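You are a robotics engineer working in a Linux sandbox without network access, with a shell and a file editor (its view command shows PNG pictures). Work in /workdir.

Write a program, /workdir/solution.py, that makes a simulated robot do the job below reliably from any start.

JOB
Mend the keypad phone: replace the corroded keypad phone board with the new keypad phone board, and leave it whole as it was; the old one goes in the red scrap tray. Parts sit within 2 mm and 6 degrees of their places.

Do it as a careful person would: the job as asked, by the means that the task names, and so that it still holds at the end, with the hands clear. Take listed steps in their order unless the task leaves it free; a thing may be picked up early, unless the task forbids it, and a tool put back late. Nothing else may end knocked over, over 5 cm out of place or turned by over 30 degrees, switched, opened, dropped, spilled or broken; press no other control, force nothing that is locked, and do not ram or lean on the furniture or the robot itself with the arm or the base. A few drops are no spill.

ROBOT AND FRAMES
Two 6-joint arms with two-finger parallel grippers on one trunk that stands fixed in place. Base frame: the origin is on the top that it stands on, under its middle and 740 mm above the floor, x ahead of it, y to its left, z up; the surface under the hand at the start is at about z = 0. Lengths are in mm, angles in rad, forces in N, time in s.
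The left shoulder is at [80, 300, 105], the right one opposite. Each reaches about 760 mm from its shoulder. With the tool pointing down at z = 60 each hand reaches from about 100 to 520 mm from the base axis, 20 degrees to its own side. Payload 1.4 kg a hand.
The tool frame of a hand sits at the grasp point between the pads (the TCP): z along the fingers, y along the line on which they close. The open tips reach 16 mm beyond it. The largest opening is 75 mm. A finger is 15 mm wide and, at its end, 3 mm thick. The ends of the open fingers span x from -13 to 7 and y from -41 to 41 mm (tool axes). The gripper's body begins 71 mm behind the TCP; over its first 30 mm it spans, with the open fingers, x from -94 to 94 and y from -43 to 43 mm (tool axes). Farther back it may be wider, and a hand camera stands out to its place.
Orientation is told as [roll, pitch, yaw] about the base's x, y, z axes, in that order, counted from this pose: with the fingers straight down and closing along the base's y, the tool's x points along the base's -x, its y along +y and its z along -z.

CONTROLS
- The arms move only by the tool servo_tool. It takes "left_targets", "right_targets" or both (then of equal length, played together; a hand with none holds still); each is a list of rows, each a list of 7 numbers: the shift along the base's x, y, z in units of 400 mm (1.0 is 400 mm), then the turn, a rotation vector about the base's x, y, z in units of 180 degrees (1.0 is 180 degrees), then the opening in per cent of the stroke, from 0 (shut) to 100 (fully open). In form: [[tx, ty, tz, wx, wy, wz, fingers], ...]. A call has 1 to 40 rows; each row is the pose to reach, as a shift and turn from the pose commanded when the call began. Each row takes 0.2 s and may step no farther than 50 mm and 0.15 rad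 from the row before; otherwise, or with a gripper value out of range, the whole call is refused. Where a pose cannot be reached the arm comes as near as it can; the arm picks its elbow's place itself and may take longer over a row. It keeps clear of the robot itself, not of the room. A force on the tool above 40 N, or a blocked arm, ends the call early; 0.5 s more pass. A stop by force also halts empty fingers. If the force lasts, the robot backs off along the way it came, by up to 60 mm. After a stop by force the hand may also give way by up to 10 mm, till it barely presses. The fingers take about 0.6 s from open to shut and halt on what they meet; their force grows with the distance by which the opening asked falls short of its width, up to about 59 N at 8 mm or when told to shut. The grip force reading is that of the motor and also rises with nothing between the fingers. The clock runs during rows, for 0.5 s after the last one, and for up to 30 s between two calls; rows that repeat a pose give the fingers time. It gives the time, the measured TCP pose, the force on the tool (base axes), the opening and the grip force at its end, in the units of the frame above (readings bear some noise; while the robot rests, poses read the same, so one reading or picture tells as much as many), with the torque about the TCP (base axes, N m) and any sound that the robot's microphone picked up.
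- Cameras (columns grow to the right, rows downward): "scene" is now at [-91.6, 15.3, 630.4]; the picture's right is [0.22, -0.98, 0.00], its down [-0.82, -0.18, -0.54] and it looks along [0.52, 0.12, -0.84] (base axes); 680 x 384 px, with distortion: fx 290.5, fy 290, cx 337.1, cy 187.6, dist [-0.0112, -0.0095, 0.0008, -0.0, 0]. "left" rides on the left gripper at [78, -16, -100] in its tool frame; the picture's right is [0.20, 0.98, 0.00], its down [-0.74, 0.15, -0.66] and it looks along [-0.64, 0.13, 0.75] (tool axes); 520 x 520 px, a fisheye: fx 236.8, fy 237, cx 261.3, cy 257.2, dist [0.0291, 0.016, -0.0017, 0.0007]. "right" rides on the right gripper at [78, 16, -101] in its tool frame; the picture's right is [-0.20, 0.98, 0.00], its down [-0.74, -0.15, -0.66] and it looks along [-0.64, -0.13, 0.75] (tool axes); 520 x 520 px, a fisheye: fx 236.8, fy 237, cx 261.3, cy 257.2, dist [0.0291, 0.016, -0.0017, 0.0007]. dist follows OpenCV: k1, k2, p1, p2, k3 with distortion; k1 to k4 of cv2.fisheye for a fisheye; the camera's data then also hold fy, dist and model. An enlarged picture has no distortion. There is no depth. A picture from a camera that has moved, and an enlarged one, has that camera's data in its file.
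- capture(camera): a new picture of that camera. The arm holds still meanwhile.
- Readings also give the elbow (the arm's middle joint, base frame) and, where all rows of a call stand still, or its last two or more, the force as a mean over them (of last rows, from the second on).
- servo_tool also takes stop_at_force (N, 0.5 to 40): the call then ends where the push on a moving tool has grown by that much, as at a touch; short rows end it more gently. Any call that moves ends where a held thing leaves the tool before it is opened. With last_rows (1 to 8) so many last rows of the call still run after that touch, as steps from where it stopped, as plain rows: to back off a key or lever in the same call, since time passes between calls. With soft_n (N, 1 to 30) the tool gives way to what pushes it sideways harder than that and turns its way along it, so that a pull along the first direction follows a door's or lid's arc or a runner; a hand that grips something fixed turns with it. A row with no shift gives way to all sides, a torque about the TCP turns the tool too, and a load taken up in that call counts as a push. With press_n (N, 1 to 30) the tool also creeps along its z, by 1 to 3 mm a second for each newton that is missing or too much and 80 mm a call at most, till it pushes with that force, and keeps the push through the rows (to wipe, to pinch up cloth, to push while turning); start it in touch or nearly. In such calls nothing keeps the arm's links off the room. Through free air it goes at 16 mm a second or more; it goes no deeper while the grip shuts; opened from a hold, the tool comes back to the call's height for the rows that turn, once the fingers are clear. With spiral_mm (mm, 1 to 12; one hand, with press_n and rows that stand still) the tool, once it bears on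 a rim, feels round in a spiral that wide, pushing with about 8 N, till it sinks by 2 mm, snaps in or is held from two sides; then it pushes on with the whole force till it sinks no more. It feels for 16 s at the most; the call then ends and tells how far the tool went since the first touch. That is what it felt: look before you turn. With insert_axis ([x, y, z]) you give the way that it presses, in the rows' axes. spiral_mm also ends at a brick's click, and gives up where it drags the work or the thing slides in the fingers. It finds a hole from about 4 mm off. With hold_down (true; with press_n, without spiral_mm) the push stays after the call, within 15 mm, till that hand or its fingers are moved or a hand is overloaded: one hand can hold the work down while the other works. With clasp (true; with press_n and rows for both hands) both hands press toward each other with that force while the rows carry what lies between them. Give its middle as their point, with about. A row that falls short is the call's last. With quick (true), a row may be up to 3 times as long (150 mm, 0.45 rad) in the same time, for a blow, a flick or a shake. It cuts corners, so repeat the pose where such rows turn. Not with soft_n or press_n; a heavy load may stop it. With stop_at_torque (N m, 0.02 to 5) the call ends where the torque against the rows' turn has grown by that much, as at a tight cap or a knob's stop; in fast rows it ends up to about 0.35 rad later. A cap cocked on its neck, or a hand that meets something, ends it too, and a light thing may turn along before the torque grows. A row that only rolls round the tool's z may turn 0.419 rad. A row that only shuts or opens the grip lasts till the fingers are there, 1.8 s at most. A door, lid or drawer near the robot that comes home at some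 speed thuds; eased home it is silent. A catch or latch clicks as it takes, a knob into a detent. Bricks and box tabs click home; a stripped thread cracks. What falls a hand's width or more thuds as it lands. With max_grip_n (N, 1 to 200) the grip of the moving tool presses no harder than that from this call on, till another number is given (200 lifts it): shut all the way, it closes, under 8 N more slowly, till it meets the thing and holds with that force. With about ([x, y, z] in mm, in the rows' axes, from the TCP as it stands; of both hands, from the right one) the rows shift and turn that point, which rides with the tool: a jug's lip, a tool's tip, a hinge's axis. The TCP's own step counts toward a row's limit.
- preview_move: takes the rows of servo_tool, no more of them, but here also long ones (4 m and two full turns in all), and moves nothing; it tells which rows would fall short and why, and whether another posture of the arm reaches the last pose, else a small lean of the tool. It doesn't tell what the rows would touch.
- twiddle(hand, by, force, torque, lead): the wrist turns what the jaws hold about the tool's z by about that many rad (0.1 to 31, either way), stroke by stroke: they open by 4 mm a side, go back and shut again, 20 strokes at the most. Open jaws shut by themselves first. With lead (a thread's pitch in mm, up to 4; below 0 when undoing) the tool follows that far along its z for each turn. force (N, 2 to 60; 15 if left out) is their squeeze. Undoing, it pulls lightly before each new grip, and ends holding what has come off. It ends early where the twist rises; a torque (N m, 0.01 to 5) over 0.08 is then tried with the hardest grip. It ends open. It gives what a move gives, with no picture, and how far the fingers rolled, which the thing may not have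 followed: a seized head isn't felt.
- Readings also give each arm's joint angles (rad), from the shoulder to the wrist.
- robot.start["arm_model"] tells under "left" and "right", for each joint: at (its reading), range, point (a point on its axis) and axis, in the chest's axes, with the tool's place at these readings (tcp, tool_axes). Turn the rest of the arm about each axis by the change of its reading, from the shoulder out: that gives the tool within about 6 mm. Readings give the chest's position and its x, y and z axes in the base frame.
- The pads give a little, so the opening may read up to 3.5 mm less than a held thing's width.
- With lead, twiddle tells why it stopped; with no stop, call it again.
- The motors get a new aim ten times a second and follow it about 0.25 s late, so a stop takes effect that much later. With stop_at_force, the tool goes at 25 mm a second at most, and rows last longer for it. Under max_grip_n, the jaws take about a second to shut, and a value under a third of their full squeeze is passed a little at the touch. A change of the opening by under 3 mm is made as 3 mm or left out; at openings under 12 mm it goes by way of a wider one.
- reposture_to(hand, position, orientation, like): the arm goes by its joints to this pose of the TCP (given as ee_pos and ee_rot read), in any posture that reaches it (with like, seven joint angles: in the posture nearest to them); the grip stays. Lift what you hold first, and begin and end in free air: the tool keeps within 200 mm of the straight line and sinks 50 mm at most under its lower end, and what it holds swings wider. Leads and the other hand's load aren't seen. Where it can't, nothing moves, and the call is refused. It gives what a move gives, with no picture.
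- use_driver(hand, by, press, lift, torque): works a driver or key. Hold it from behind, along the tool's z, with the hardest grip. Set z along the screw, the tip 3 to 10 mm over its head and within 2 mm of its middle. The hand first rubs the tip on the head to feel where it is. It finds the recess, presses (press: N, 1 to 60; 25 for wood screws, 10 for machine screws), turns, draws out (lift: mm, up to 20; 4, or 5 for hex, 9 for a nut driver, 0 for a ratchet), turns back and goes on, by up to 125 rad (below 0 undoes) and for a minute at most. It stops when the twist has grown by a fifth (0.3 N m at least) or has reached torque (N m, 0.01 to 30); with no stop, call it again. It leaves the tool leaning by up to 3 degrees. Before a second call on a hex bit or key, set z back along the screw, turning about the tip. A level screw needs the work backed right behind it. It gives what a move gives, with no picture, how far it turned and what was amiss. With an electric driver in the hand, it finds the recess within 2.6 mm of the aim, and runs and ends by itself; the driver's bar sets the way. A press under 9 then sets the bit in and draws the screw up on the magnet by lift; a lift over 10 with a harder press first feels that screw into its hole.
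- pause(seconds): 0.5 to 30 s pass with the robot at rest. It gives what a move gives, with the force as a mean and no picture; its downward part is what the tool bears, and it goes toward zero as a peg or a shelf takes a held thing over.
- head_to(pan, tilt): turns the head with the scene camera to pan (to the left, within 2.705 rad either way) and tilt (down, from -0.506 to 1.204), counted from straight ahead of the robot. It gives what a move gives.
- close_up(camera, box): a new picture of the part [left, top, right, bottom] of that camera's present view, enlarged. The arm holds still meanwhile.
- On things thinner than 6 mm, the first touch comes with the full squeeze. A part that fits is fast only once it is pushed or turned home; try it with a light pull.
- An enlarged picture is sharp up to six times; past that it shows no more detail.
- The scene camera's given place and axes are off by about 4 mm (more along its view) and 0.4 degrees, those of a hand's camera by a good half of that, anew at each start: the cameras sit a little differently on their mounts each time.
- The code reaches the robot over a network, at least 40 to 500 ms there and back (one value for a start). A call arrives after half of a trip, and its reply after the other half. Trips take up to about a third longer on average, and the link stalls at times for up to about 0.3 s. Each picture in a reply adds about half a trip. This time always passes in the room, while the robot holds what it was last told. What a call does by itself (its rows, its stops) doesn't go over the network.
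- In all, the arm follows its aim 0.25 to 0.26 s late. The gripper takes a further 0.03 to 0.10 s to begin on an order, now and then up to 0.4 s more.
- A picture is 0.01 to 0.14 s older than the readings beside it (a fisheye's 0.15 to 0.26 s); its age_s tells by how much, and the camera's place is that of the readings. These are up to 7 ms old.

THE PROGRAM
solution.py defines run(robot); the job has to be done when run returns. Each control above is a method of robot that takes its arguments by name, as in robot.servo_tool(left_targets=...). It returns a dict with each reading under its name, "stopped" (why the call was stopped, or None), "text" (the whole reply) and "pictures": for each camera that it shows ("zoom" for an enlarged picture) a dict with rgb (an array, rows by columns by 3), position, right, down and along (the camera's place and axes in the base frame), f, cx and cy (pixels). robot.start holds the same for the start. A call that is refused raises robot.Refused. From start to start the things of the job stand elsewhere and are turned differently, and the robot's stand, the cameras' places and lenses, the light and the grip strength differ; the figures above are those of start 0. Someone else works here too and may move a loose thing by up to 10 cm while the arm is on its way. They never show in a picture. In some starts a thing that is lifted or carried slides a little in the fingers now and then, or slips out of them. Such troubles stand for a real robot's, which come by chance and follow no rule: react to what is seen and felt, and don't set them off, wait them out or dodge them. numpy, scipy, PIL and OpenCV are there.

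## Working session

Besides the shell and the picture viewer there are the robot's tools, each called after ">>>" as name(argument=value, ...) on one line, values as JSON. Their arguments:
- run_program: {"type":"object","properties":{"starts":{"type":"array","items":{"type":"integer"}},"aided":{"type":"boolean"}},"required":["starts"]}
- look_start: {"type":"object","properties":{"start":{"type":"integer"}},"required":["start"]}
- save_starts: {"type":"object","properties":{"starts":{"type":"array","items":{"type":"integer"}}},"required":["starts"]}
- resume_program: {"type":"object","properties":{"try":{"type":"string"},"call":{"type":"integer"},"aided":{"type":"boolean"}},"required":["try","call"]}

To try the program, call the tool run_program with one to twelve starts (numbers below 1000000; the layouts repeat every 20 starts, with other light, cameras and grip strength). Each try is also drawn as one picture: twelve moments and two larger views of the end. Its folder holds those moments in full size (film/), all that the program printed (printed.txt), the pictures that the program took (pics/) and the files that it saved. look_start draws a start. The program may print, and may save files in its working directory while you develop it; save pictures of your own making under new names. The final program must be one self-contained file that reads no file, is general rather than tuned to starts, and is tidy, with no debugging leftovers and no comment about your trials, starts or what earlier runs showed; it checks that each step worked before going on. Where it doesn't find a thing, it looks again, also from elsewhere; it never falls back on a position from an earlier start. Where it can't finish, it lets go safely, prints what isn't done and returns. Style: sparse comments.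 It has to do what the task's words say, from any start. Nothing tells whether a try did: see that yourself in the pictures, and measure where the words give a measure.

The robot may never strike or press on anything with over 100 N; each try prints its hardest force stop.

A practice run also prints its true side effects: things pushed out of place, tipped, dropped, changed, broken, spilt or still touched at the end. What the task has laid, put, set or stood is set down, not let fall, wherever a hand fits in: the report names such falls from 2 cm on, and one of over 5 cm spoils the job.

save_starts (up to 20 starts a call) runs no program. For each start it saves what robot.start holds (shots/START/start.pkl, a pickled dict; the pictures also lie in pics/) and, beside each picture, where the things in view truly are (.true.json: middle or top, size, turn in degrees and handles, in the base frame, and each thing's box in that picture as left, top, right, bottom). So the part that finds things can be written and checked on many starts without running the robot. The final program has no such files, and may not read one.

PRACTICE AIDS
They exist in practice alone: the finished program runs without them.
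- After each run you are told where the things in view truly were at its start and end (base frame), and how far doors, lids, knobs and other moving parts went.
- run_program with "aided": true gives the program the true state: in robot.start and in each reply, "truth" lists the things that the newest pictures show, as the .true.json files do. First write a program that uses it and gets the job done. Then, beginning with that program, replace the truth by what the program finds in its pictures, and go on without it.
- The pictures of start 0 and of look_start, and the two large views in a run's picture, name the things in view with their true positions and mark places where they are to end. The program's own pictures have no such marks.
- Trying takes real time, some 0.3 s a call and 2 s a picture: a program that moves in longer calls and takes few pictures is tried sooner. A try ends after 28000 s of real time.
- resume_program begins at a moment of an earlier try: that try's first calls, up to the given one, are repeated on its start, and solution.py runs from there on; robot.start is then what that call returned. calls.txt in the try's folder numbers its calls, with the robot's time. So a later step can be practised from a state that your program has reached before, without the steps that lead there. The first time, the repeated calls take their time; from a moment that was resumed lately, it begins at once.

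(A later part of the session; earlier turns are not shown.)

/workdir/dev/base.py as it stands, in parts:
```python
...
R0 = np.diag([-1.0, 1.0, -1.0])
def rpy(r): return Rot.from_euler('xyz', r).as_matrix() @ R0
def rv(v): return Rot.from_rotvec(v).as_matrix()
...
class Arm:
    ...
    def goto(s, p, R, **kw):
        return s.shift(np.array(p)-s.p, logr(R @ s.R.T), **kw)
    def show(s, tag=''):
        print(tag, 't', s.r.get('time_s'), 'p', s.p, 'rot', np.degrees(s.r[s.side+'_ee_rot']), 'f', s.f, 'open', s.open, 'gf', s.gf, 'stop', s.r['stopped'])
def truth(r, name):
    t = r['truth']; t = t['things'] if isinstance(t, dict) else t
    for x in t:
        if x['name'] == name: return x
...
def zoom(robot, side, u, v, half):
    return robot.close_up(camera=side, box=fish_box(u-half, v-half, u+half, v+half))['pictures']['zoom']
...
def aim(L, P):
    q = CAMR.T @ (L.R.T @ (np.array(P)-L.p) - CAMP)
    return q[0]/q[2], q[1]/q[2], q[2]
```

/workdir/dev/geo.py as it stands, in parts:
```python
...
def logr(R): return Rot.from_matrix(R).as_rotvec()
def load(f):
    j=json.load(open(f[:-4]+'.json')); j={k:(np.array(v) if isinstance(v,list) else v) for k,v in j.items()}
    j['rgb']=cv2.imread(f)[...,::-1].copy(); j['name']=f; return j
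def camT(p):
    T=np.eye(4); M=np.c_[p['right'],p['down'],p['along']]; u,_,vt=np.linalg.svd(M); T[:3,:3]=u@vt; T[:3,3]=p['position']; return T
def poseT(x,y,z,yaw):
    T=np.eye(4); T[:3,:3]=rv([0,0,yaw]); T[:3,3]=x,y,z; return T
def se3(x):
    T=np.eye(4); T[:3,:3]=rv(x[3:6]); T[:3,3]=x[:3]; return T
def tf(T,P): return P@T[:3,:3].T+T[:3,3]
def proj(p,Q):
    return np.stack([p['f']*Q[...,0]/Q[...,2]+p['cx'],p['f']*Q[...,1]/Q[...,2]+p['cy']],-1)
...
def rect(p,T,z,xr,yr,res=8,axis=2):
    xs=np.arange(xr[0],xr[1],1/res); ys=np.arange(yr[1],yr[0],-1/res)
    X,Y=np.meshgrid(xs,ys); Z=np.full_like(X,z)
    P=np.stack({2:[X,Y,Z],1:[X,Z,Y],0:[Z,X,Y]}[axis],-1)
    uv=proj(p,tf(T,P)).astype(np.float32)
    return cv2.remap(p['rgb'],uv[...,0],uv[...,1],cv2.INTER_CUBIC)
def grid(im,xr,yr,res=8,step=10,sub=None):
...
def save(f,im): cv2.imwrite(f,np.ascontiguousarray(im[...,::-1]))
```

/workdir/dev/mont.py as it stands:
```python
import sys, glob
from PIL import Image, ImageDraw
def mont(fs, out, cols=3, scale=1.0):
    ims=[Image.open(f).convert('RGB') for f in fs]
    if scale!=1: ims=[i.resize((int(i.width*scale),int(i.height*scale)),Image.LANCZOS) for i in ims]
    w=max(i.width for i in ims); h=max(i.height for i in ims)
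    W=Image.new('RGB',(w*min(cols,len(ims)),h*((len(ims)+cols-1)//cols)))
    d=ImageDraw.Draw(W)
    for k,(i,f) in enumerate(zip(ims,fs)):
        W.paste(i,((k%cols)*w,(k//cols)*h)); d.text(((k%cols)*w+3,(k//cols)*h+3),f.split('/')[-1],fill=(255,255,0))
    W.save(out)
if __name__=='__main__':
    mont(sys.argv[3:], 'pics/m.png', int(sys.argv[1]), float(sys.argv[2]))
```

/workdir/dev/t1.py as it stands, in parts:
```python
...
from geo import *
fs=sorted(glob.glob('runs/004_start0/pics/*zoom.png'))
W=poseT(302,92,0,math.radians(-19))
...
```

View /workdir/pics/m.png

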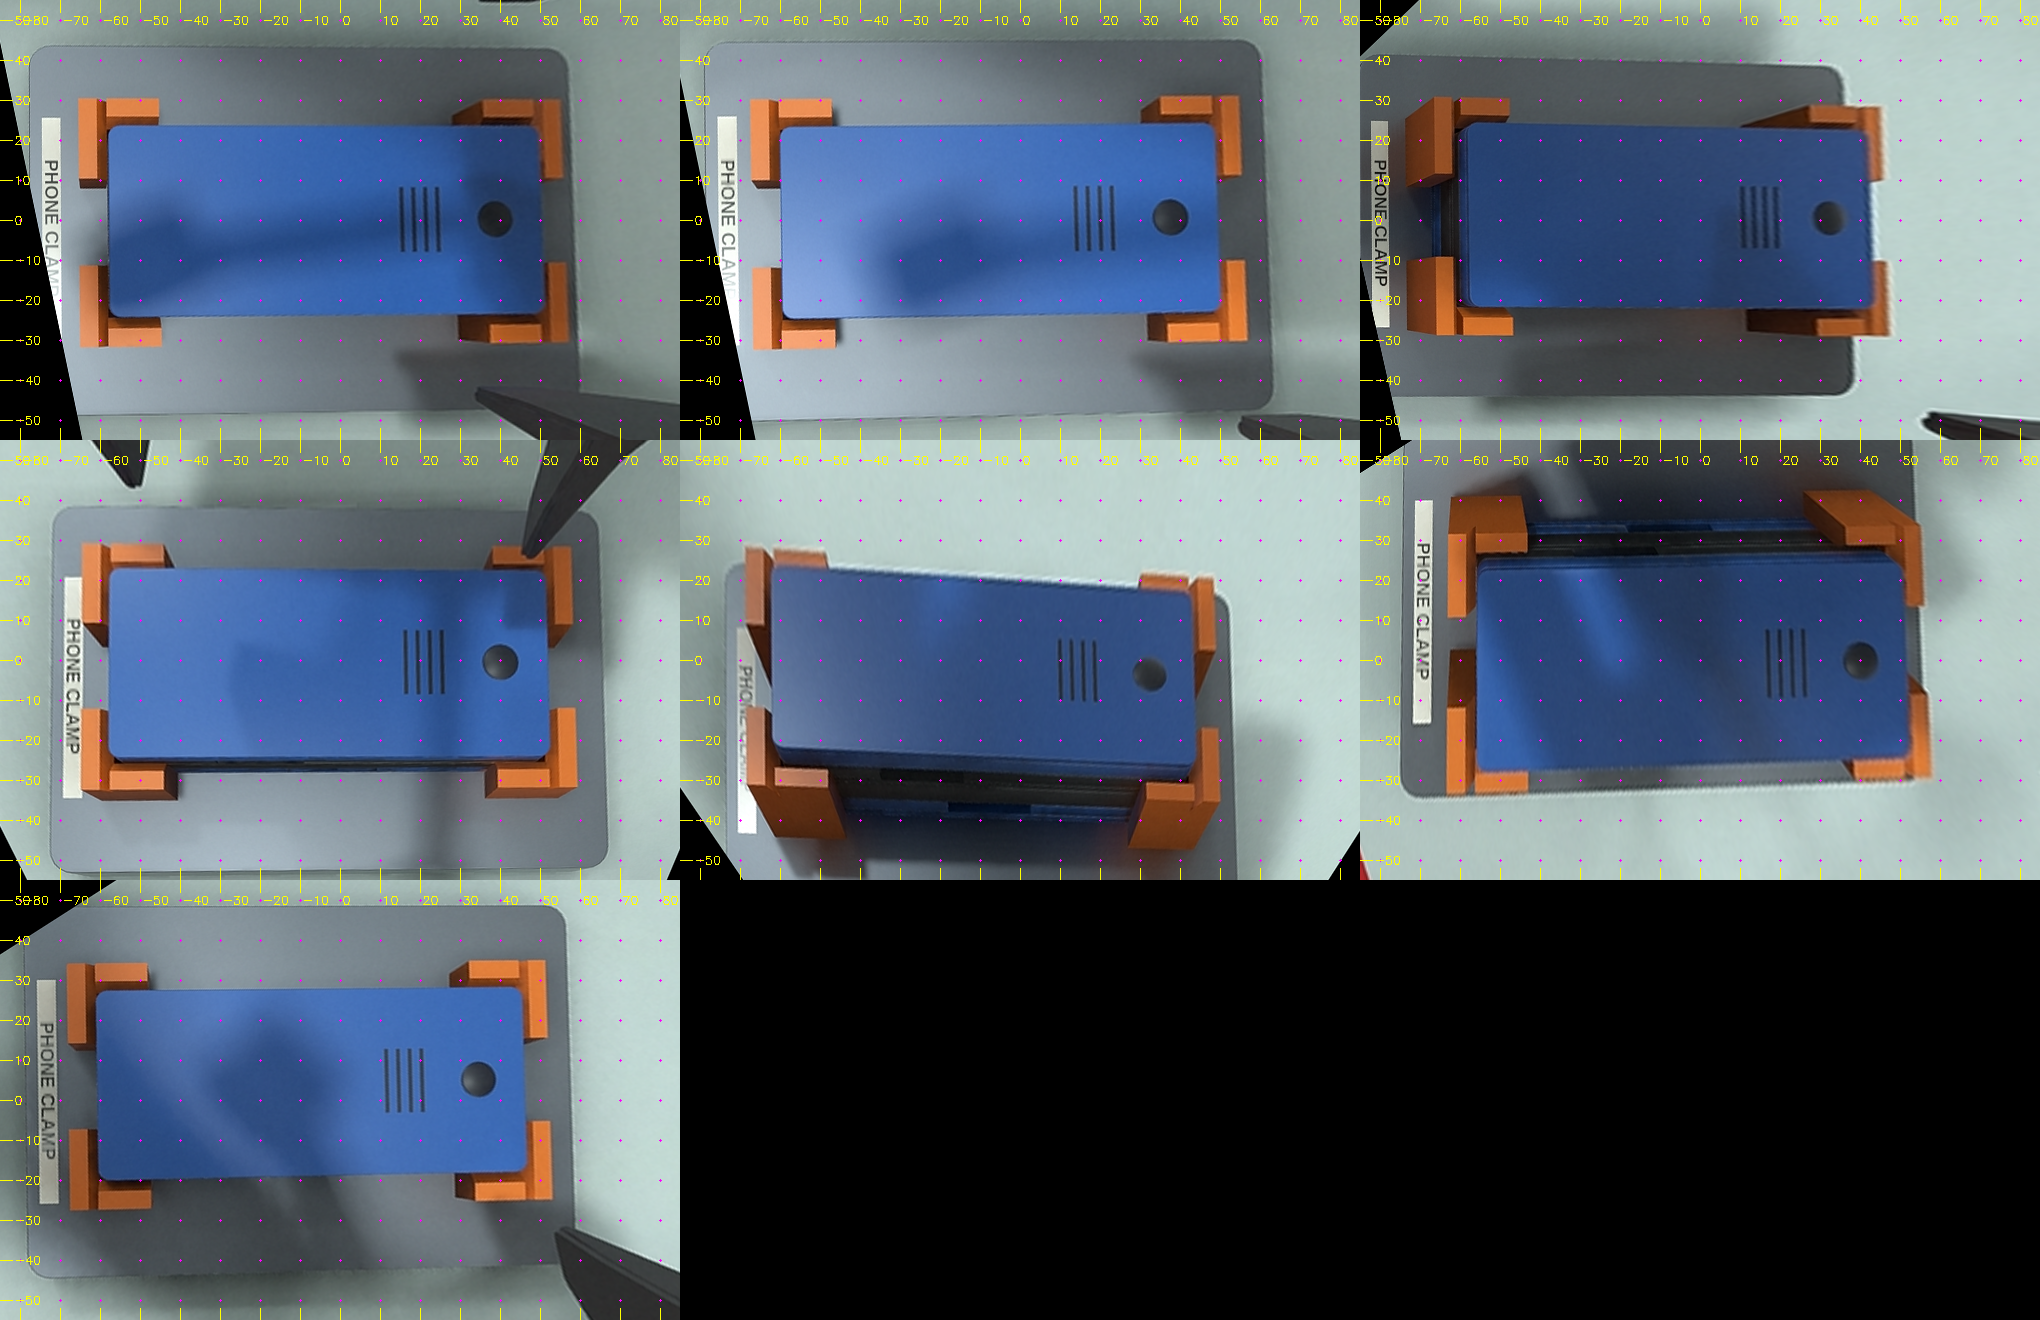

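```bash
cd /workdir; cat > dev/ba.py <<'E'
import sys; sys.path.insert(0,'dev')
from geo import *
from scipy.spatial import ConvexHull
import pickle
def planes(V):
    e=ConvexHull(V).equations; return np.unique(np.round(e,6),axis=0)
def hidden(P,o,solids,eps=0.15):
    out=np.zeros(len(P),bool)
    for E in solids:
        a=P@E[:,:3].T+E[:,3]+eps; b=(o-P)@E[:,:3].T
        with np.errstate(divide='ignore',invalid='ignore'):
            t=-a/b
        lo=np.where(b<0,t,-np.inf).max(1).clip(0,None); hi=np.where(b>0,t,np.inf).min(1).clip(None,1)
        out|=(lo<hi)&~((b==0)&(a>0)).any(1)
    return out
def box(x0,x1,y0,y1,z0,z1): return np.array([[x,y,z] for x in (x0,x1) for y in (y0,y1) for z in (z0,z1)],float)
def search(p,T,P,D,rng,sig=0.8):
    Q=tf(T,P); uv=proj(p,Q); t=proj(p,Q+0.1*D@T[:3,:3].T)-uv; t/=np.linalg.norm(t,axis=1)[:,None]; n=np.c_[-t[:,1],t[:,0]]
    if 'sm' not in p: p['sm']=cv2.GaussianBlur(p['rgb'].astype(np.float32),(0,0),sig)
    s=np.arange(-rng-1,rng+1.01,0.5); prof=0
    for k in (-2,-1,0,1,2):
        g=(uv[:,None]+s[None,:,None]*n[:,None]+k*t[:,None]).astype(np.float32)
        prof=prof+cv2.remap(p['sm'],g[...,0],g[...,1],cv2.INTER_LINEAR,borderMode=cv2.BORDER_REPLICATE)/5
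    g=np.linalg.norm(prof[:,2:]-prof[:,:-2],axis=2); s=s[1:-1]
    k=g[:,1:-1].argmax(1)+1; i=np.arange(len(P)); a,b,c=g[i,k-1],g[i,k],g[i,k+1]
    off=s[k]+0.25*(a-c)/np.minimum(a-2*b+c,-1e-6)
    h,w=p['rgb'].shape[:2]
    ok=(b>=a)&(b>=c)&(b>5)&(uv[:,0]>4)&(uv[:,1]>4)&(uv[:,0]<w-5)&(uv[:,1]<h-5)
    return uv+off[:,None]*n,n,ok,b
def sample(segs,ns):
    P=[];D=[];I=[]
    for k,((a,b),n) in enumerate(zip(segs,ns)):
        a=np.array(a,float);b=np.array(b,float); t=(np.arange(n)+1)/(n+1)
        P.append(a+t[:,None]*(b-a)); D.append(np.tile((b-a)/np.linalg.norm(b-a),(n,1))); I+= [k]*n
    return np.vstack(P),np.vstack(D),np.array(I)
def bundle(groups,Ts,par,free,model,rngs,step=1.5,verbose=True):
    segs,_=model(par); ns=[max(2,int(np.linalg.norm(np.subtract(a,b))/step)) for a,b in segs]
    for rng,fr in rngs:
        fr=free if fr else []
        segs,sol=model(par); P,D,I=sample(segs,ns); sol=[planes(v) for v in sol]; obs=[]
        for gi,(g,T) in enumerate(zip(groups,Ts)):
            vis=np.flatnonzero(~hidden(P,np.linalg.inv(T)[:3,3],sol))
            for p in g:
                d=tf(T,P[vis])[:,2].mean()
                uv,n,ok,b=search(p,T,P[vis],D[vis],max(1.5,rng*p['f']/d))
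                obs.append((gi,p,vis[ok],uv[ok],n[ok]))
        def res(x,split=False):
            q=dict(par); q.update(zip(fr,x[:len(fr)])); P=sample(model(q)[0],ns)[0]; r=[]
            for gi,p,idx,uv,n in obs:
                T=Ts[gi]@se3(x[len(fr)+6*gi:len(fr)+6*gi+6]*[1,1,1,.01,.01,.01])
                r.append(((proj(p,tf(T,P[idx]))-uv)*n).sum(1))
            return np.concatenate(r+[0.3*(x[:len(fr)]-[par[k] for k in fr])])
        x=np.r_[[par[k] for k in fr],np.zeros(6*len(Ts))]
        for it in range(4):
            r=res(x); J=np.stack([(res(x+1e-3*e)-r)/1e-3 for e in np.eye(len(x))],1)
            dx=np.zeros(len(x))
            for k in range(8):
                e=r+J@dx; w=1/(1+(e/max(0.35,1.0*np.median(abs(e))))**2); A=J.T*w
                dx=-np.linalg.solve(A@J+1e-6*np.eye(len(x)),A@r)
            x=x+dx
        r=res(x)
        par=dict(par); par.update(zip(fr,x[:len(fr)]))
        Ts=[T@se3(x[len(fr)+6*i:len(fr)+6*i+6]*[1,1,1,.01,.01,.01]) for i,T in enumerate(Ts)]
        if verbose: print(rng,len(r),'med',np.median(abs(r)).round(3),{k:round(float(par[k]),2) for k in fr})
    return Ts,par
def draw(p,T,segs,sol,scale=1,col=(0,255,0)):
    ns=[max(2,int(np.linalg.norm(np.subtract(a,b))/0.7)) for a,b in segs]
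    P,D,I=sample(segs,ns); P=P[~hidden(P,np.linalg.inv(T)[:3,3],[planes(v) for v in sol])]
    im=cv2.resize(p['rgb'],None,fx=scale,fy=scale,interpolation=cv2.INTER_CUBIC)
    for u,v in (proj(p,tf(T,P))+0.5)*scale-0.5:
        if 0<=u<im.shape[1]-1 and 0<=v<im.shape[0]-1: im[int(round(v)),int(round(u))]=col
    return im
def clamp_model(q,cover=True):
    segs=[];sol=[]
    z0,z1=18,q['z1']
    for sx in (1,-1):
        for sy in (1,-1):
            m=np.array([sx,sy,1])
            pr=[(q['xo'],z0),(q['xo'],z1),(q['xo']-q['tw'],z1),(q['xi'],q['zc']),(q['xi'],z0)]
            A=np.array([[x,q['y0'],z] for x,z in pr])*m; B=np.array([[x,q['ye'],z] for x,z in pr])*m
            sol.append(np.r_[A,B]); segs+=[(A[i],B[i]) for i in range(4)]+[(A[i],A[(i+1)%5]) for i in range(5)]+[(B[i],B[i+1]) for i in range(2)]+[(B[4],B[0])]
            pr=[(q['yo'],z0),(q['yo'],z1),(q['yo']-q['tw'],z1),(q['yi'],q['zc']),(q['yi'],z0)]
            A=np.array([[q['x0'],y,z] for y,z in pr])*m; B=np.array([[q['x1'],y,z] for y,z in pr])*m
            sol.append(np.r_[A,B]); segs+=[(A[i],B[i]) for i in range(4)]+[(A[i],A[(i+1)%5]) for i in range(5)]+[(B[1],B[2])]
    sol.append(box(-74,74,-49,49,4,17.9))
    for s in (1,-1):
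        segs+=[((s*q['px'],-42,q['pz']),(s*q['px'],42,q['pz'])),((-67,s*q['py'],q['pz']),(67,s*q['py'],q['pz']))]
        segs+=[((q['l0'],s*q['ly'],18),(q['l1'],s*q['ly'],18))]
    for k in ('l0','l1'): segs.append(((q[k],-q['ly'],18),(q[k],q['ly'],18)))
    if cover:
        sol.append(box(-53.6,53.6,-23.2,23.2,18,q['cz']-.3))
        for s in (1,-1):
            segs+=[((s*q['cx']+q['cdx'],-19,q['cz']),(s*q['cx']+q['cdx'],19,q['cz'])),((-49,s*q['cy']+q['cdy'],q['cz']),(49,s*q['cy']+q['cdy'],q['cz']))]
    return segs,sol
if __name__=='__main__':
    fs=sorted(glob.glob('runs/004_start0/pics/*zoom.png'))
    W=poseT(302,92,0,math.radians(-19))
    pts=[[(79,99),(560,99),(569,341),(80,347)],[(750,98),(1238,97),(1246,340),(753,349)],[(1434,97),(1882,107),(1889,335),(1434,334)],
         [(82,544),(571,547),(577,787),(82,787)],[(745,548),(1214,579),(1220,801),(749,783)],[(1448,534),(1920,524),(1932,778),(1447,793)],[(67,963),(547,960),(552,1199),(70,1209)]]
    groups=[];Ts=[]
    for i,pt in enumerate(pts):
        g=[load(f) for f in fs[4*i:4*i+4]]; p=g[0]; T=np.linalg.inv(camT(p))@W
        pt=np.array(pt,float)-[680*(i%3),440*(i//3)]
        uv=proj(p,tf(T,np.c_[pt[:,0]/4-85,55-pt[:,1]/4,np.full(4,33)]))
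        M=np.array([[-61.5,31,31],[61.5,31,31],[61.5,-31,31],[-61.5,-31,31]])
        x=least_squares(lambda x:(proj(p,tf(T@se3(x),M))-uv).ravel(),np.zeros(6)); print(x.x,x.cost)
        groups.append(g);Ts.append(T@se3(x.x))
    par=dict(z1=31,xo=61.4,tw=4.3,xi=54.4,zc=28,y0=10.5,ye=30.9,yo=30.9,yi=23.9,x0=41,x1=54.4,px=75,py=50,pz=17.6,l0=-72,l1=-67,ly=30,cx=54,cy=23.5,cz=33,cdx=0,cdy=0)
    save('pics/m2.png',np.vstack([np.hstack([draw(groups[i%7][0],Ts[i%7],*clamp_model(par)) for i in range(4*j,4*j+4)]) for j in range(2)]))
    free=[k for k in par if k not in ('px',)]
    Ts,par=bundle(groups,Ts,par,free,clamp_model,[(1.2,0),(1.2,1),(1.0,1),(.7,1),(.5,1),(.4,1)])
    pickle.dump((Ts,par),open('dev/ba1.pkl','wb'))
    for g,T in zip(groups,Ts):
        E=W@np.linalg.inv(T)@np.linalg.inv(camT(g[0])); c=g[0]['position']
        print('cam err',tf(E,c)-c,np.degrees(logr(E[:3,:3])))
    sel=[(0,1),(0,3),(2,1),(3,1),(4,1),(5,1)]
    save('pics/m.png',np.vstack([np.hstack([draw(groups[a][b],Ts[a],*clamp_model(par),1.25) for a,b in sel[3*j:3*j+3]]) for j in range(2)]))
E
python3 dev/ba.py
```

```text
[-4.34 -1.3   1.2  -0.04  0.02  0.01] 0.24823243604908896
[-6.4  -1.23  2.75 -0.04  0.04  0.02] 0.3302331470084232
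[-3.01  1.07 -3.81 -0.01  0.02 -0.01] 0.44830057045970334
[-3.08 -2.41  1.58 -0.04  0.03  0.01] 1.8163157422400846
[-9.37  1.76 -2.73 -0.02  0.05  0.02] 0.9584429473285239
[-2.37 -1.93  0.51 -0.04  0.02 -0.  ] 0.16751826830197028
[-7.62  4.14 -1.06 -0.01  0.03  0.02] 0.24860538689717002
1.2 13168 med 0.427 {}
1.2 13204 med 0.181 {'z1': 30.99, 'xo': 61.39, 'tw': 4.57, 'xi': 54.35, 'zc': 27.99, 'y0': 10.77, 'ye': 30.86, 'yo': 30.85, 'yi': 23.73, 'x0': 41.3, 'x1': 54.39, 'py': 49.97, 'pz': 17.83, 'l0': -71.55, 'l1': -66.53, 'ly': 30.03, 'cx': 54.03, 'cy': 23.5, 'cz': 32.89, 'cdx': -0.0, 'cdy': -0.02}
1.0 13148 med 0.179 {'z1': 30.99, 'xo': 61.39, 'tw': 4.57, 'xi': 54.34, 'zc': 27.99, 'y0': 10.77, 'ye': 30.86, 'yo': 30.85, 'yi': 23.73, 'x0': 41.31, 'x1': 54.39, 'py': 49.97, 'pz': 17.83, 'l0': -71.55, 'l1': -66.53, 'ly': 30.04, 'cx': 54.03, 'cy': 23.5, 'cz': 32.89, 'cdx': -0.0, 'cdy': -0.02}
0.7 13156 med 0.179 {'z1': 30.99, 'xo': 61.39, 'tw': 4.57, 'xi': 54.36, 'zc': 27.99, 'y0': 10.77, 'ye': 30.86, 'yo': 30.86, 'yi': 23.73, 'x0': 41.31, 'x1': 54.39, 'py': 49.96, 'pz': 17.84, 'l0': -71.55, 'l1': -66.53, 'ly': 30.04, 'cx': 54.03, 'cy': 23.5, 'cz': 32.89, 'cdx': -0.0, 'cdy': -0.02}
0.5 13135 med 0.171 {'z1': 30.99, 'xo': 61.39, 'tw': 4.57, 'xi': 54.36, 'zc': 27.98, 'y0': 10.77, 'ye': 30.86, 'yo': 30.86, 'yi': 23.73, 'x0': 41.31, 'x1': 54.39, 'py': 49.96, 'pz': 17.83, 'l0': -71.55, 'l1': -66.53, 'ly': 30.04, 'cx': 54.03, 'cy': 23.5, 'cz': 32.89, 'cdx': -0.0, 'cdy': -0.02}
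0.4 13124 med 0.171 {'z1': 30.99, 'xo': 61.39, 'tw': 4.57, 'xi': 54.35, 'zc': 28.0, 'y0': 10.77, 'ye': 30.86, 'yo': 30.85, 'yi': 23.73, 'x0': 41.31, 'x1': 54.39, 'py': 49.96, 'pz': 17.83, 'l0': -71.55, 'l1': -66.53, 'ly': 30.04, 'cx': 54.03, 'cy': 23.5, 'cz': 32.89, 'cdx': -0.0, 'cdy': -0.02}
cam err [-2.36 -4.12 -4.55] [ 1.34 -2.37 -0.48]
cam err [-3.74 -5.13 -5.41] [ 1.27 -2.61 -0.92]
cam err [-1.56 -4.56 -1.42] [ 0.8  -2.13  0.34]
cam err [-4.32 -3.32 -4.97] [ 1.63 -2.47 -0.7 ]
cam err [-0.77 -3.59 -0.63] [ 0.08 -3.   -1.15]
cam err [-2.28 -3.71  2.38] [ 1.81 -2.14  0.14]
cam err [-4.02 -7.05 -1.39] [ 0.39 -2.89 -1.08]
```

View /workdir/pics/m.png

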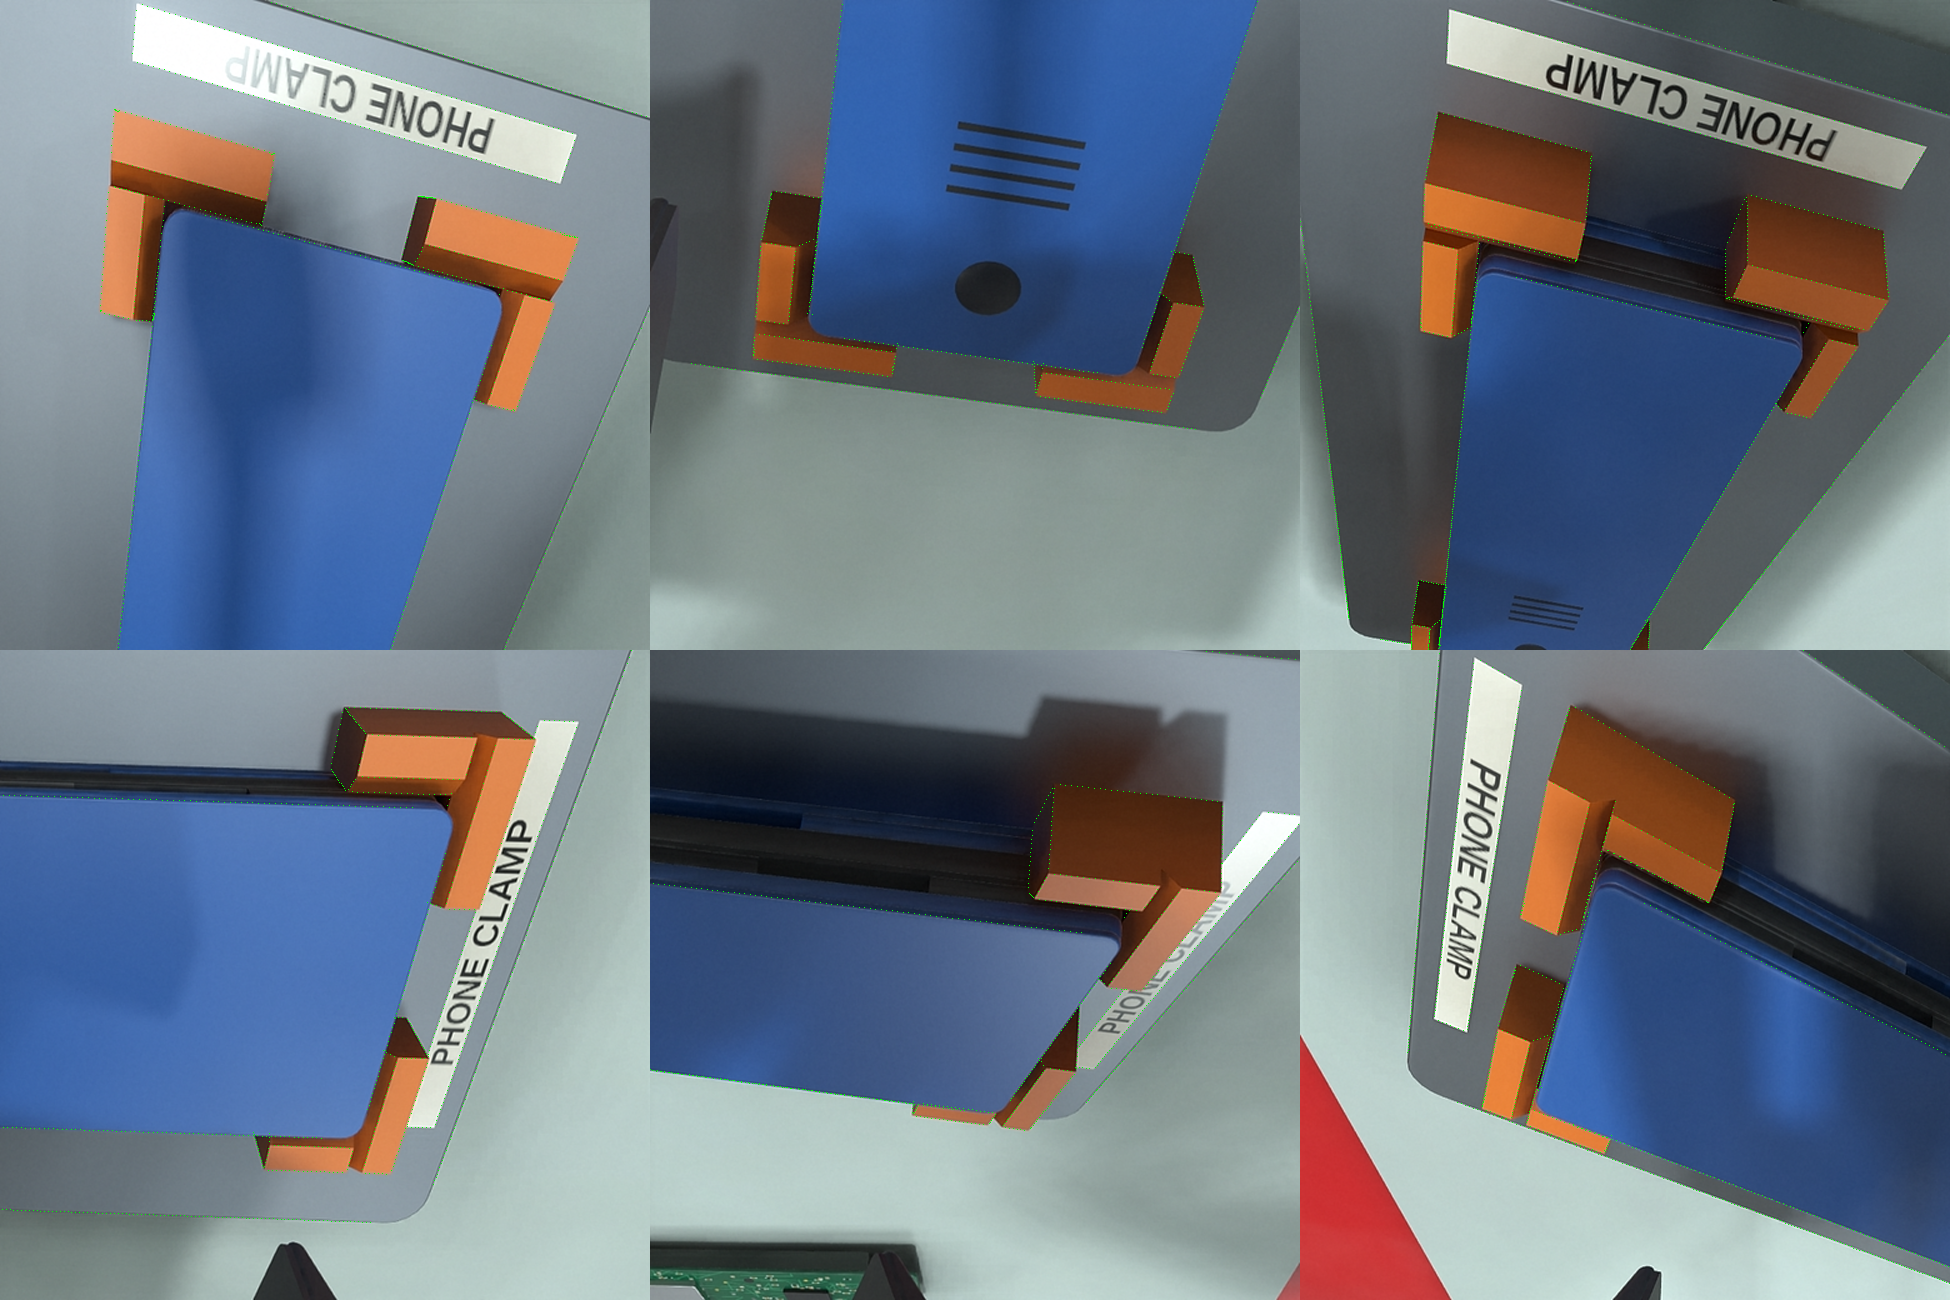

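```bash
cd /workdir; cat > dev/t2.py <<'E'
import sys; sys.path.insert(0,'dev')
from ba import *
fs=sorted(glob.glob('runs/004_start0/pics/*zoom.png'))
Ts,par=pickle.load(open('dev/ba1.pkl','rb'))
ims=[]
for gi,k,y in ((4,2,-23.5),(4,1,-23.5),(5,2,23.5),(5,1,23.5)):
    p=load(fs[4*gi+k]); p['rgb']=(255*(p['rgb']/255.)**0.5).astype(np.uint8)
    ims.append(grid(rect(p,Ts[gi],y,(-50,50),(16,35),18,axis=1),(-50,50),(16,35),18,step=2))
save('pics/m.png',np.vstack(ims))
groups=[[load(f) for f in fs[4*i:4*i+4]] for i in range(7)]
for d in (-0.5,0,0.5):
    for g in groups:
        for p in g: p['cx']+=d;p['cy']+=d
    print(d); bundle(groups,Ts,par,[k for k in par if k!='px'],clamp_model,[(.4,1)])
    for g in groups:
        for p in g: p['cx']-=d;p['cy']-=d
E
python3 dev/t2.py
```

```text
-0.5
0.4 13381 med 0.156 {'z1': 30.99, 'xo': 61.38, 'tw': 4.57, 'xi': 54.35, 'zc': 28.0, 'y0': 10.77, 'ye': 30.86, 'yo': 30.85, 'yi': 23.73, 'x0': 41.3, 'x1': 54.38, 'py': 49.96, 'pz': 17.83, 'l0': -71.55, 'l1': -66.52, 'ly': 30.04, 'cx': 54.03, 'cy': 23.5, 'cz': 32.89, 'cdx': -0.0, 'cdy': -0.02}
0
0.4 13378 med 0.169 {'z1': 30.99, 'xo': 61.39, 'tw': 4.57, 'xi': 54.35, 'zc': 28.0, 'y0': 10.77, 'ye': 30.86, 'yo': 30.85, 'yi': 23.73, 'x0': 41.3, 'x1': 54.39, 'py': 49.96, 'pz': 17.83, 'l0': -71.55, 'l1': -66.53, 'ly': 30.04, 'cx': 54.03, 'cy': 23.5, 'cz': 32.89, 'cdx': -0.0, 'cdy': -0.02}
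0.5
0.4 13235 med 0.245 {'z1': 30.99, 'xo': 61.4, 'tw': 4.57, 'xi': 54.33, 'zc': 28.01, 'y0': 10.77, 'ye': 30.86, 'yo': 30.86, 'yi': 23.73, 'x0': 41.31, 'x1': 54.4, 'py': 49.96, 'pz': 17.83, 'l0': -71.55, 'l1': -66.53, 'ly': 30.03, 'cx': 54.04, 'cy': 23.5, 'cz': 32.88, 'cdx': 0.0, 'cdy': -0.01}
```

View /workdir/pics/m.png

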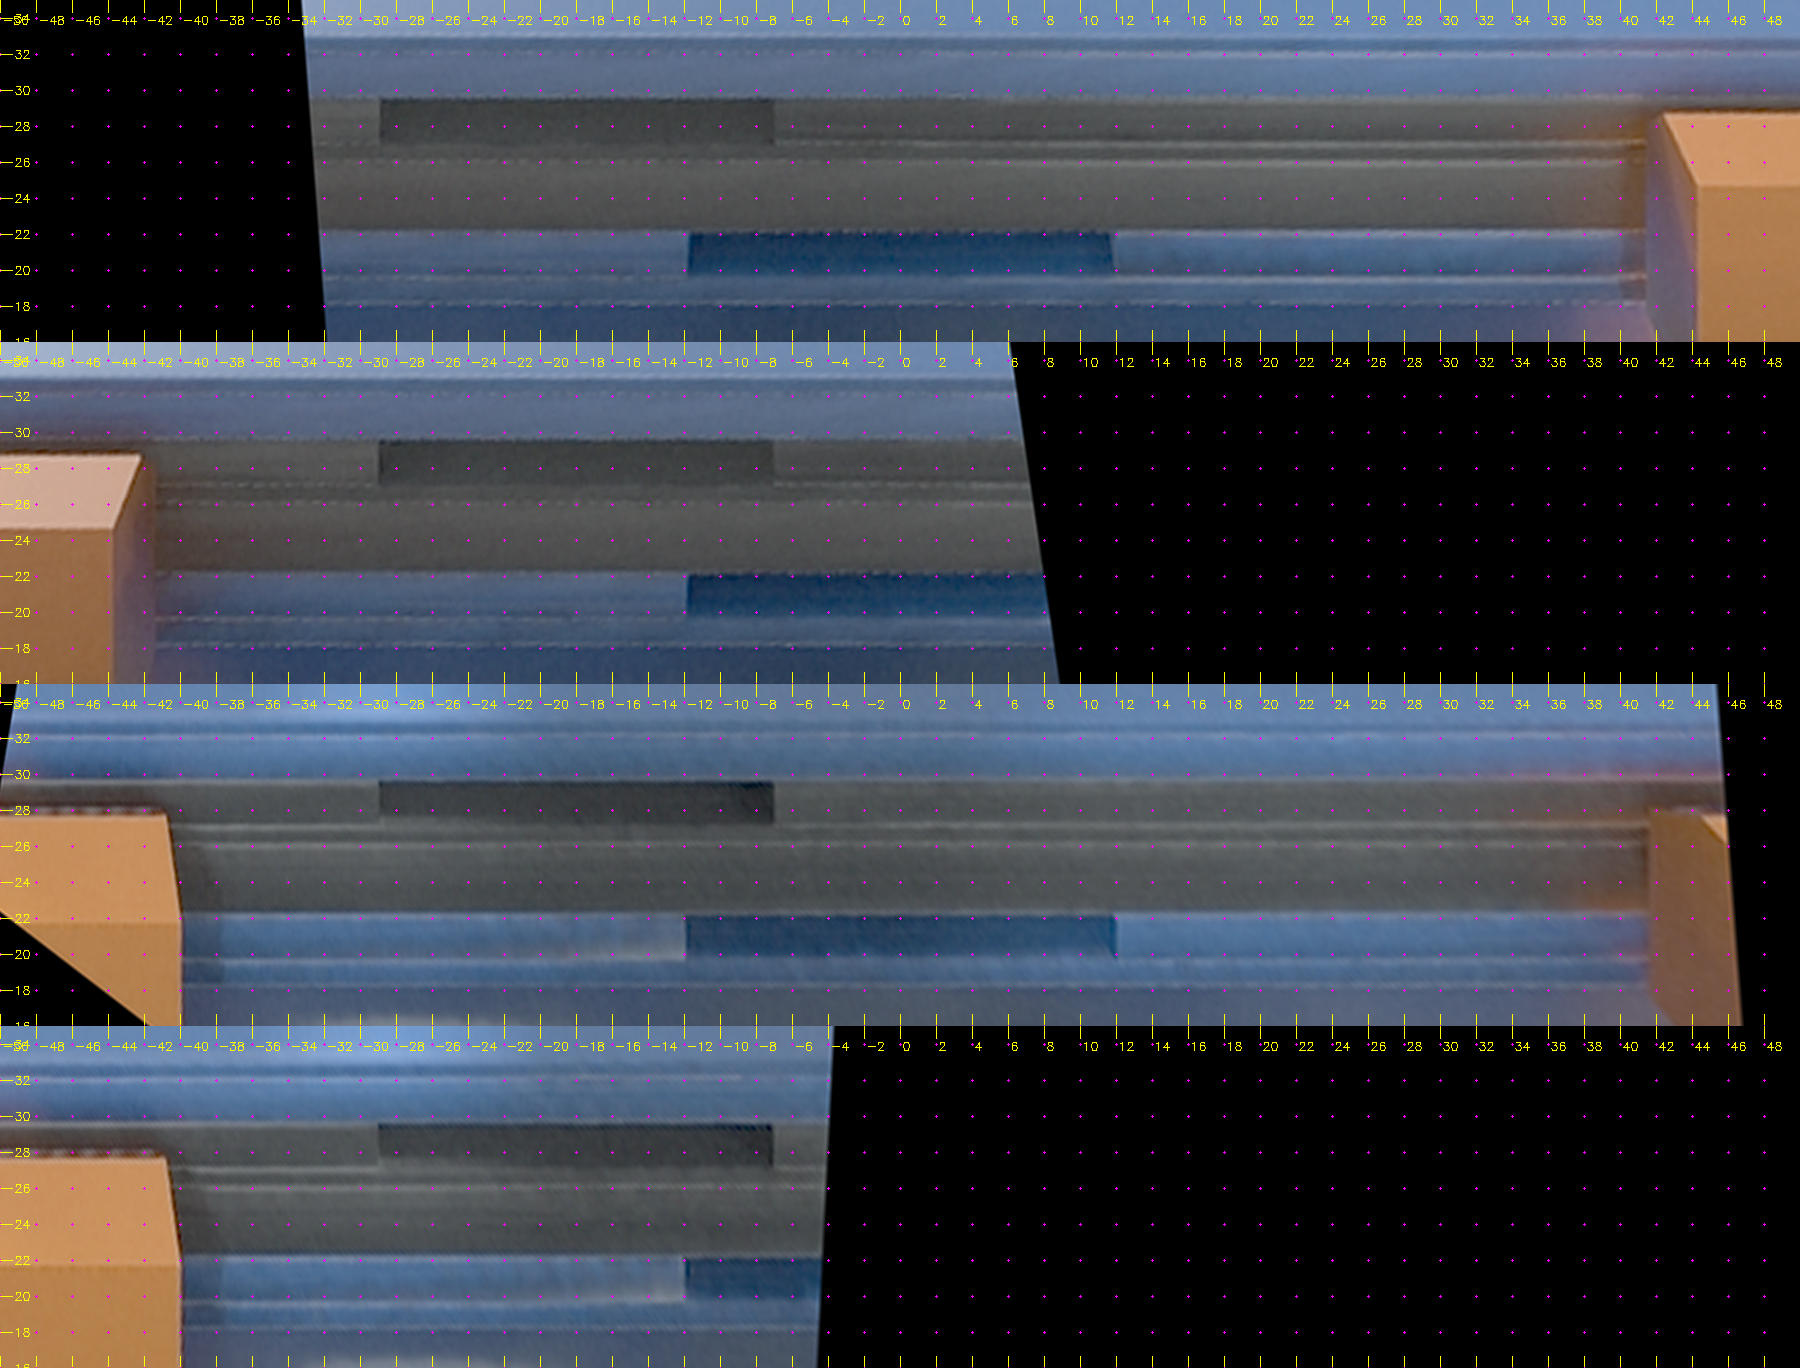

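```bash
cd /workdir; python3 -c "
import pickle,numpy as np,cv2
for s in range(20):
    d=pickle.load(open(f'shots/{s}/start.pkl','rb'))
    o=[]
    for c in ('left','right'):
        g=cv2.cvtColor(d['pictures'][c]['rgb'],cv2.COLOR_RGB2GRAY).astype(np.float32)
        sub=g[190:330,90:430]
        gx=np.hypot(cv2.Sobel(sub,-1,1,0),cv2.Sobel(sub,-1,0,1))
        g2=cv2.GaussianBlur(sub,(0,0),2); gy=np.hypot(cv2.Sobel(g2,-1,1,0),cv2.Sobel(g2,-1,0,1))
        o+=[np.percentile(gx,99.5)/np.percentile(gy,99.5), np.median(abs(g-cv2.blur(g,(5,5)))[60:180,150:370])]
    print(s,np.round(o,2))
"
cat > dev/e3.py <<'E'
def aimp(robot, side, P, size):
    p = robot.capture(camera=side)['pictures'][side]
    M = np.c_[p['right'],p['down'],p['along']]; q = M.T@(np.array(P)-p['position'])
    return p, (q[0]/q[2], q[1]/q[2], size/q[2])
def run(robot):
    L = Arm(robot, 'left'); Rr = Arm(robot, 'right')
    c = truth(robot.start, 'phone clamp')
    yaw = math.radians(c['yaw']+90)
    C = np.array([*c['centre'][:2], 25.])
    R = rv([0,0,math.radians(90)]) @ rv([0,math.radians(-45),0]) @ R0
    Rr.goto([C[0],C[1]-150,130], R); Rr.goto([C[0],C[1]-130,80], R); Rr.show()
    for y, g in ((0,100),(0,66),(-45,66),(45,66),(80,66),(80,0)):
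        R = rpy([0,0,math.radians(y)])
        L.goto([C[0],C[1],90], R, grip=g); L.goto([C[0],C[1],62], R); L.goto([C[0],C[1],62], R, hold=3); L.show()
        u,v,d = aim(L, C); zoom(robot,'left',u,v,110/d)
        u,v,d = aim(L, L.p+L.R@[0,0,5]); zoom(robot,'left',u,v,52/d)
        p,(u,v,h) = aimp(robot,'right',C+[0,0,25],100)
        zoom(robot,'right',u,v,h); zoom(robot,'right',u,v,h*.45)
E
cat dev/base.py dev/e3.py > solution.py
```

```text
0 [2.37 0.76 1.72 0.92]
1 [1.8  0.6  1.71 0.8 ]
2 [2.33 0.64 2.15 0.6 ]
3 [1.88 0.72 1.96 0.8 ]
4 [2.4  1.72 1.77 1.36]
5 [2.63 0.72 2.46 1.64]
6 [1.99 1.52 1.9  0.64]
7 [2.16 1.8  2.21 0.8 ]
8 [2.45 0.84 1.88 0.6 ]
9 [2.32 0.68 2.27 0.6 ]
10 [2.24 1.76 1.63 0.52]
11 [2.22 1.   1.66 1.2 ]
12 [2.41 1.44 2.33 0.88]
13 [2.05 0.8  2.19 1.2 ]
14 [2.15 1.56 1.92 0.84]
15 [2.08 0.84 2.41 1.32]
16 [1.88 0.52 2.3  0.56]
17 [2.23 0.68 2.06 0.52]
18 [2.05 0.64 1.98 0.84]
19 [2.24 1.28 1.68 0.48]
```

>>> run_program(starts=[9], aided=true)

```text
start 9: the program ran to its end; ended at 33 s after 50 calls; force stops 0; side effects: none; picture: runs/005_start9/film.png
truly, at the start (base frame, mm): phone clamp middle [336.0, 150.0, 18.0], turned -70.0 degrees; new keypad phone board middle [322.0, 271.0, 15.0], turned -88.0 degrees; blue front shell middle [336.0, 150.0, 22.0], turned -70.0 degrees; black middle frame middle [336.0, 150.0, 26.0], turned -70.0 degrees; blue battery cover middle [336.0, 150.0, 31.0], turned -70.0 degrees; red scrap tray inside top [334.0, -169.0, 8.0], turned -88.0 degrees; red scrap tray middle [334.0, -169.0, 14.0], turned -88.0 degrees; water damage lesson board middle [347.0, 101.0, 7.0], turned -88.0 degrees; leaflet middle [642.0, 136.0, 133.0], turned -91.0 degrees
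truly, at the end (base frame, mm): phone clamp middle [336.0, 150.0, 18.0], turned -70.0 degrees; new keypad phone board middle [322.0, 271.0, 15.0], turned -88.0 degrees; keypad phone battery middle [319.0, 144.0, 29.0], turned -70.0 degrees; blue front shell middle [336.0, 150.0, 22.0], turned -70.0 degrees; black middle frame middle [336.0, 150.0, 26.0], turned -70.0 degrees; blue battery cover middle [336.0, 150.0, 31.0], turned -70.0 degrees; red scrap tray inside top [334.0, -169.0, 8.0], turned -88.0 degrees; water damage lesson board middle [347.0, 101.0, 7.0], turned -88.0 degrees; red scrap tray middle [334.0, -169.0, 14.0], turned -88.0 degrees; leaflet middle [642.0, 136.0, 133.0], turned -91.0 degrees
 t 4.8 p [338.6  22.6  81.4] rot [ -0.92 -45.61  90.99] f [ 1.5 -0.1  1.8] open 74.9 gf 0.1 stop None
 t 8.7 p [335.  150.3  60.4] rot [0.29 0.11 0.17] f [-0.5  1.5 -0.3] open 74.9 gf 0.0 stop None
 t 12.7 p [336.2 150.4  61.1] rot [ 0.   -0.29 -0.11] f [ 1.7 -0.4  0.6] open 50.2 gf 0.1 stop None
 t 17.4 p [335.7 149.8  61.8] rot [  0.17  -0.29 -45.09] f [ 0.4 -0.4  1. ] open 50.2 gf 0.0 stop None
 t 23.5 p [335.1 150.6  62.9] rot [ 0.11  0.   45.09] f [-0.5  0.3  0. ] open 50.2 gf 0.0 stop None
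 t 28.0 p [336.5 148.7  63.9] rot [-0.52  0.52 80.1 ] f [0.5 0.6 1.8] open 50.2 gf 0.1 stop None
 t 32.0 p [337.  148.7  63.6] rot [-0.69  0.4  80.04] f [0.4 0.2 0.9] open 0.0 gf 38.9 stop None
```

```bash
cd /workdir; d=$(ls -d runs/*_start9|tail -1); cat $d/printed.txt; python3 dev/mont.py 4 0.9 $(ls $d/pics/*zoom.png | head -12); cp pics/m.png pics/m2.png;  python3 dev/mont.py 4 0.9 $(ls $d/pics/*zoom.png | tail -12)
```

```text
 t 4.8 p [338.6  22.6  81.4] rot [ -0.92 -45.61  90.99] f [ 1.5 -0.1  1.8] open 74.9 gf 0.1 stop None
 t 8.7 p [335.  150.3  60.4] rot [0.29 0.11 0.17] f [-0.5  1.5 -0.3] open 74.9 gf 0.0 stop None
 t 12.7 p [336.2 150.4  61.1] rot [ 0.   -0.29 -0.11] f [ 1.7 -0.4  0.6] open 50.2 gf 0.1 stop None
 t 17.4 p [335.7 149.8  61.8] rot [  0.17  -0.29 -45.09] f [ 0.4 -0.4  1. ] open 50.2 gf 0.0 stop None
 t 23.5 p [335.1 150.6  62.9] rot [ 0.11  0.   45.09] f [-0.5  0.3  0. ] open 50.2 gf 0.0 stop None
 t 28.0 p [336.5 148.7  63.9] rot [-0.52  0.52 80.1 ] f [0.5 0.6 1.8] open 50.2 gf 0.1 stop None
 t 32.0 p [337.  148.7  63.6] rot [-0.69  0.4  80.04] f [0.4 0.2 0.9] open 0.0 gf 38.9 stop None
```

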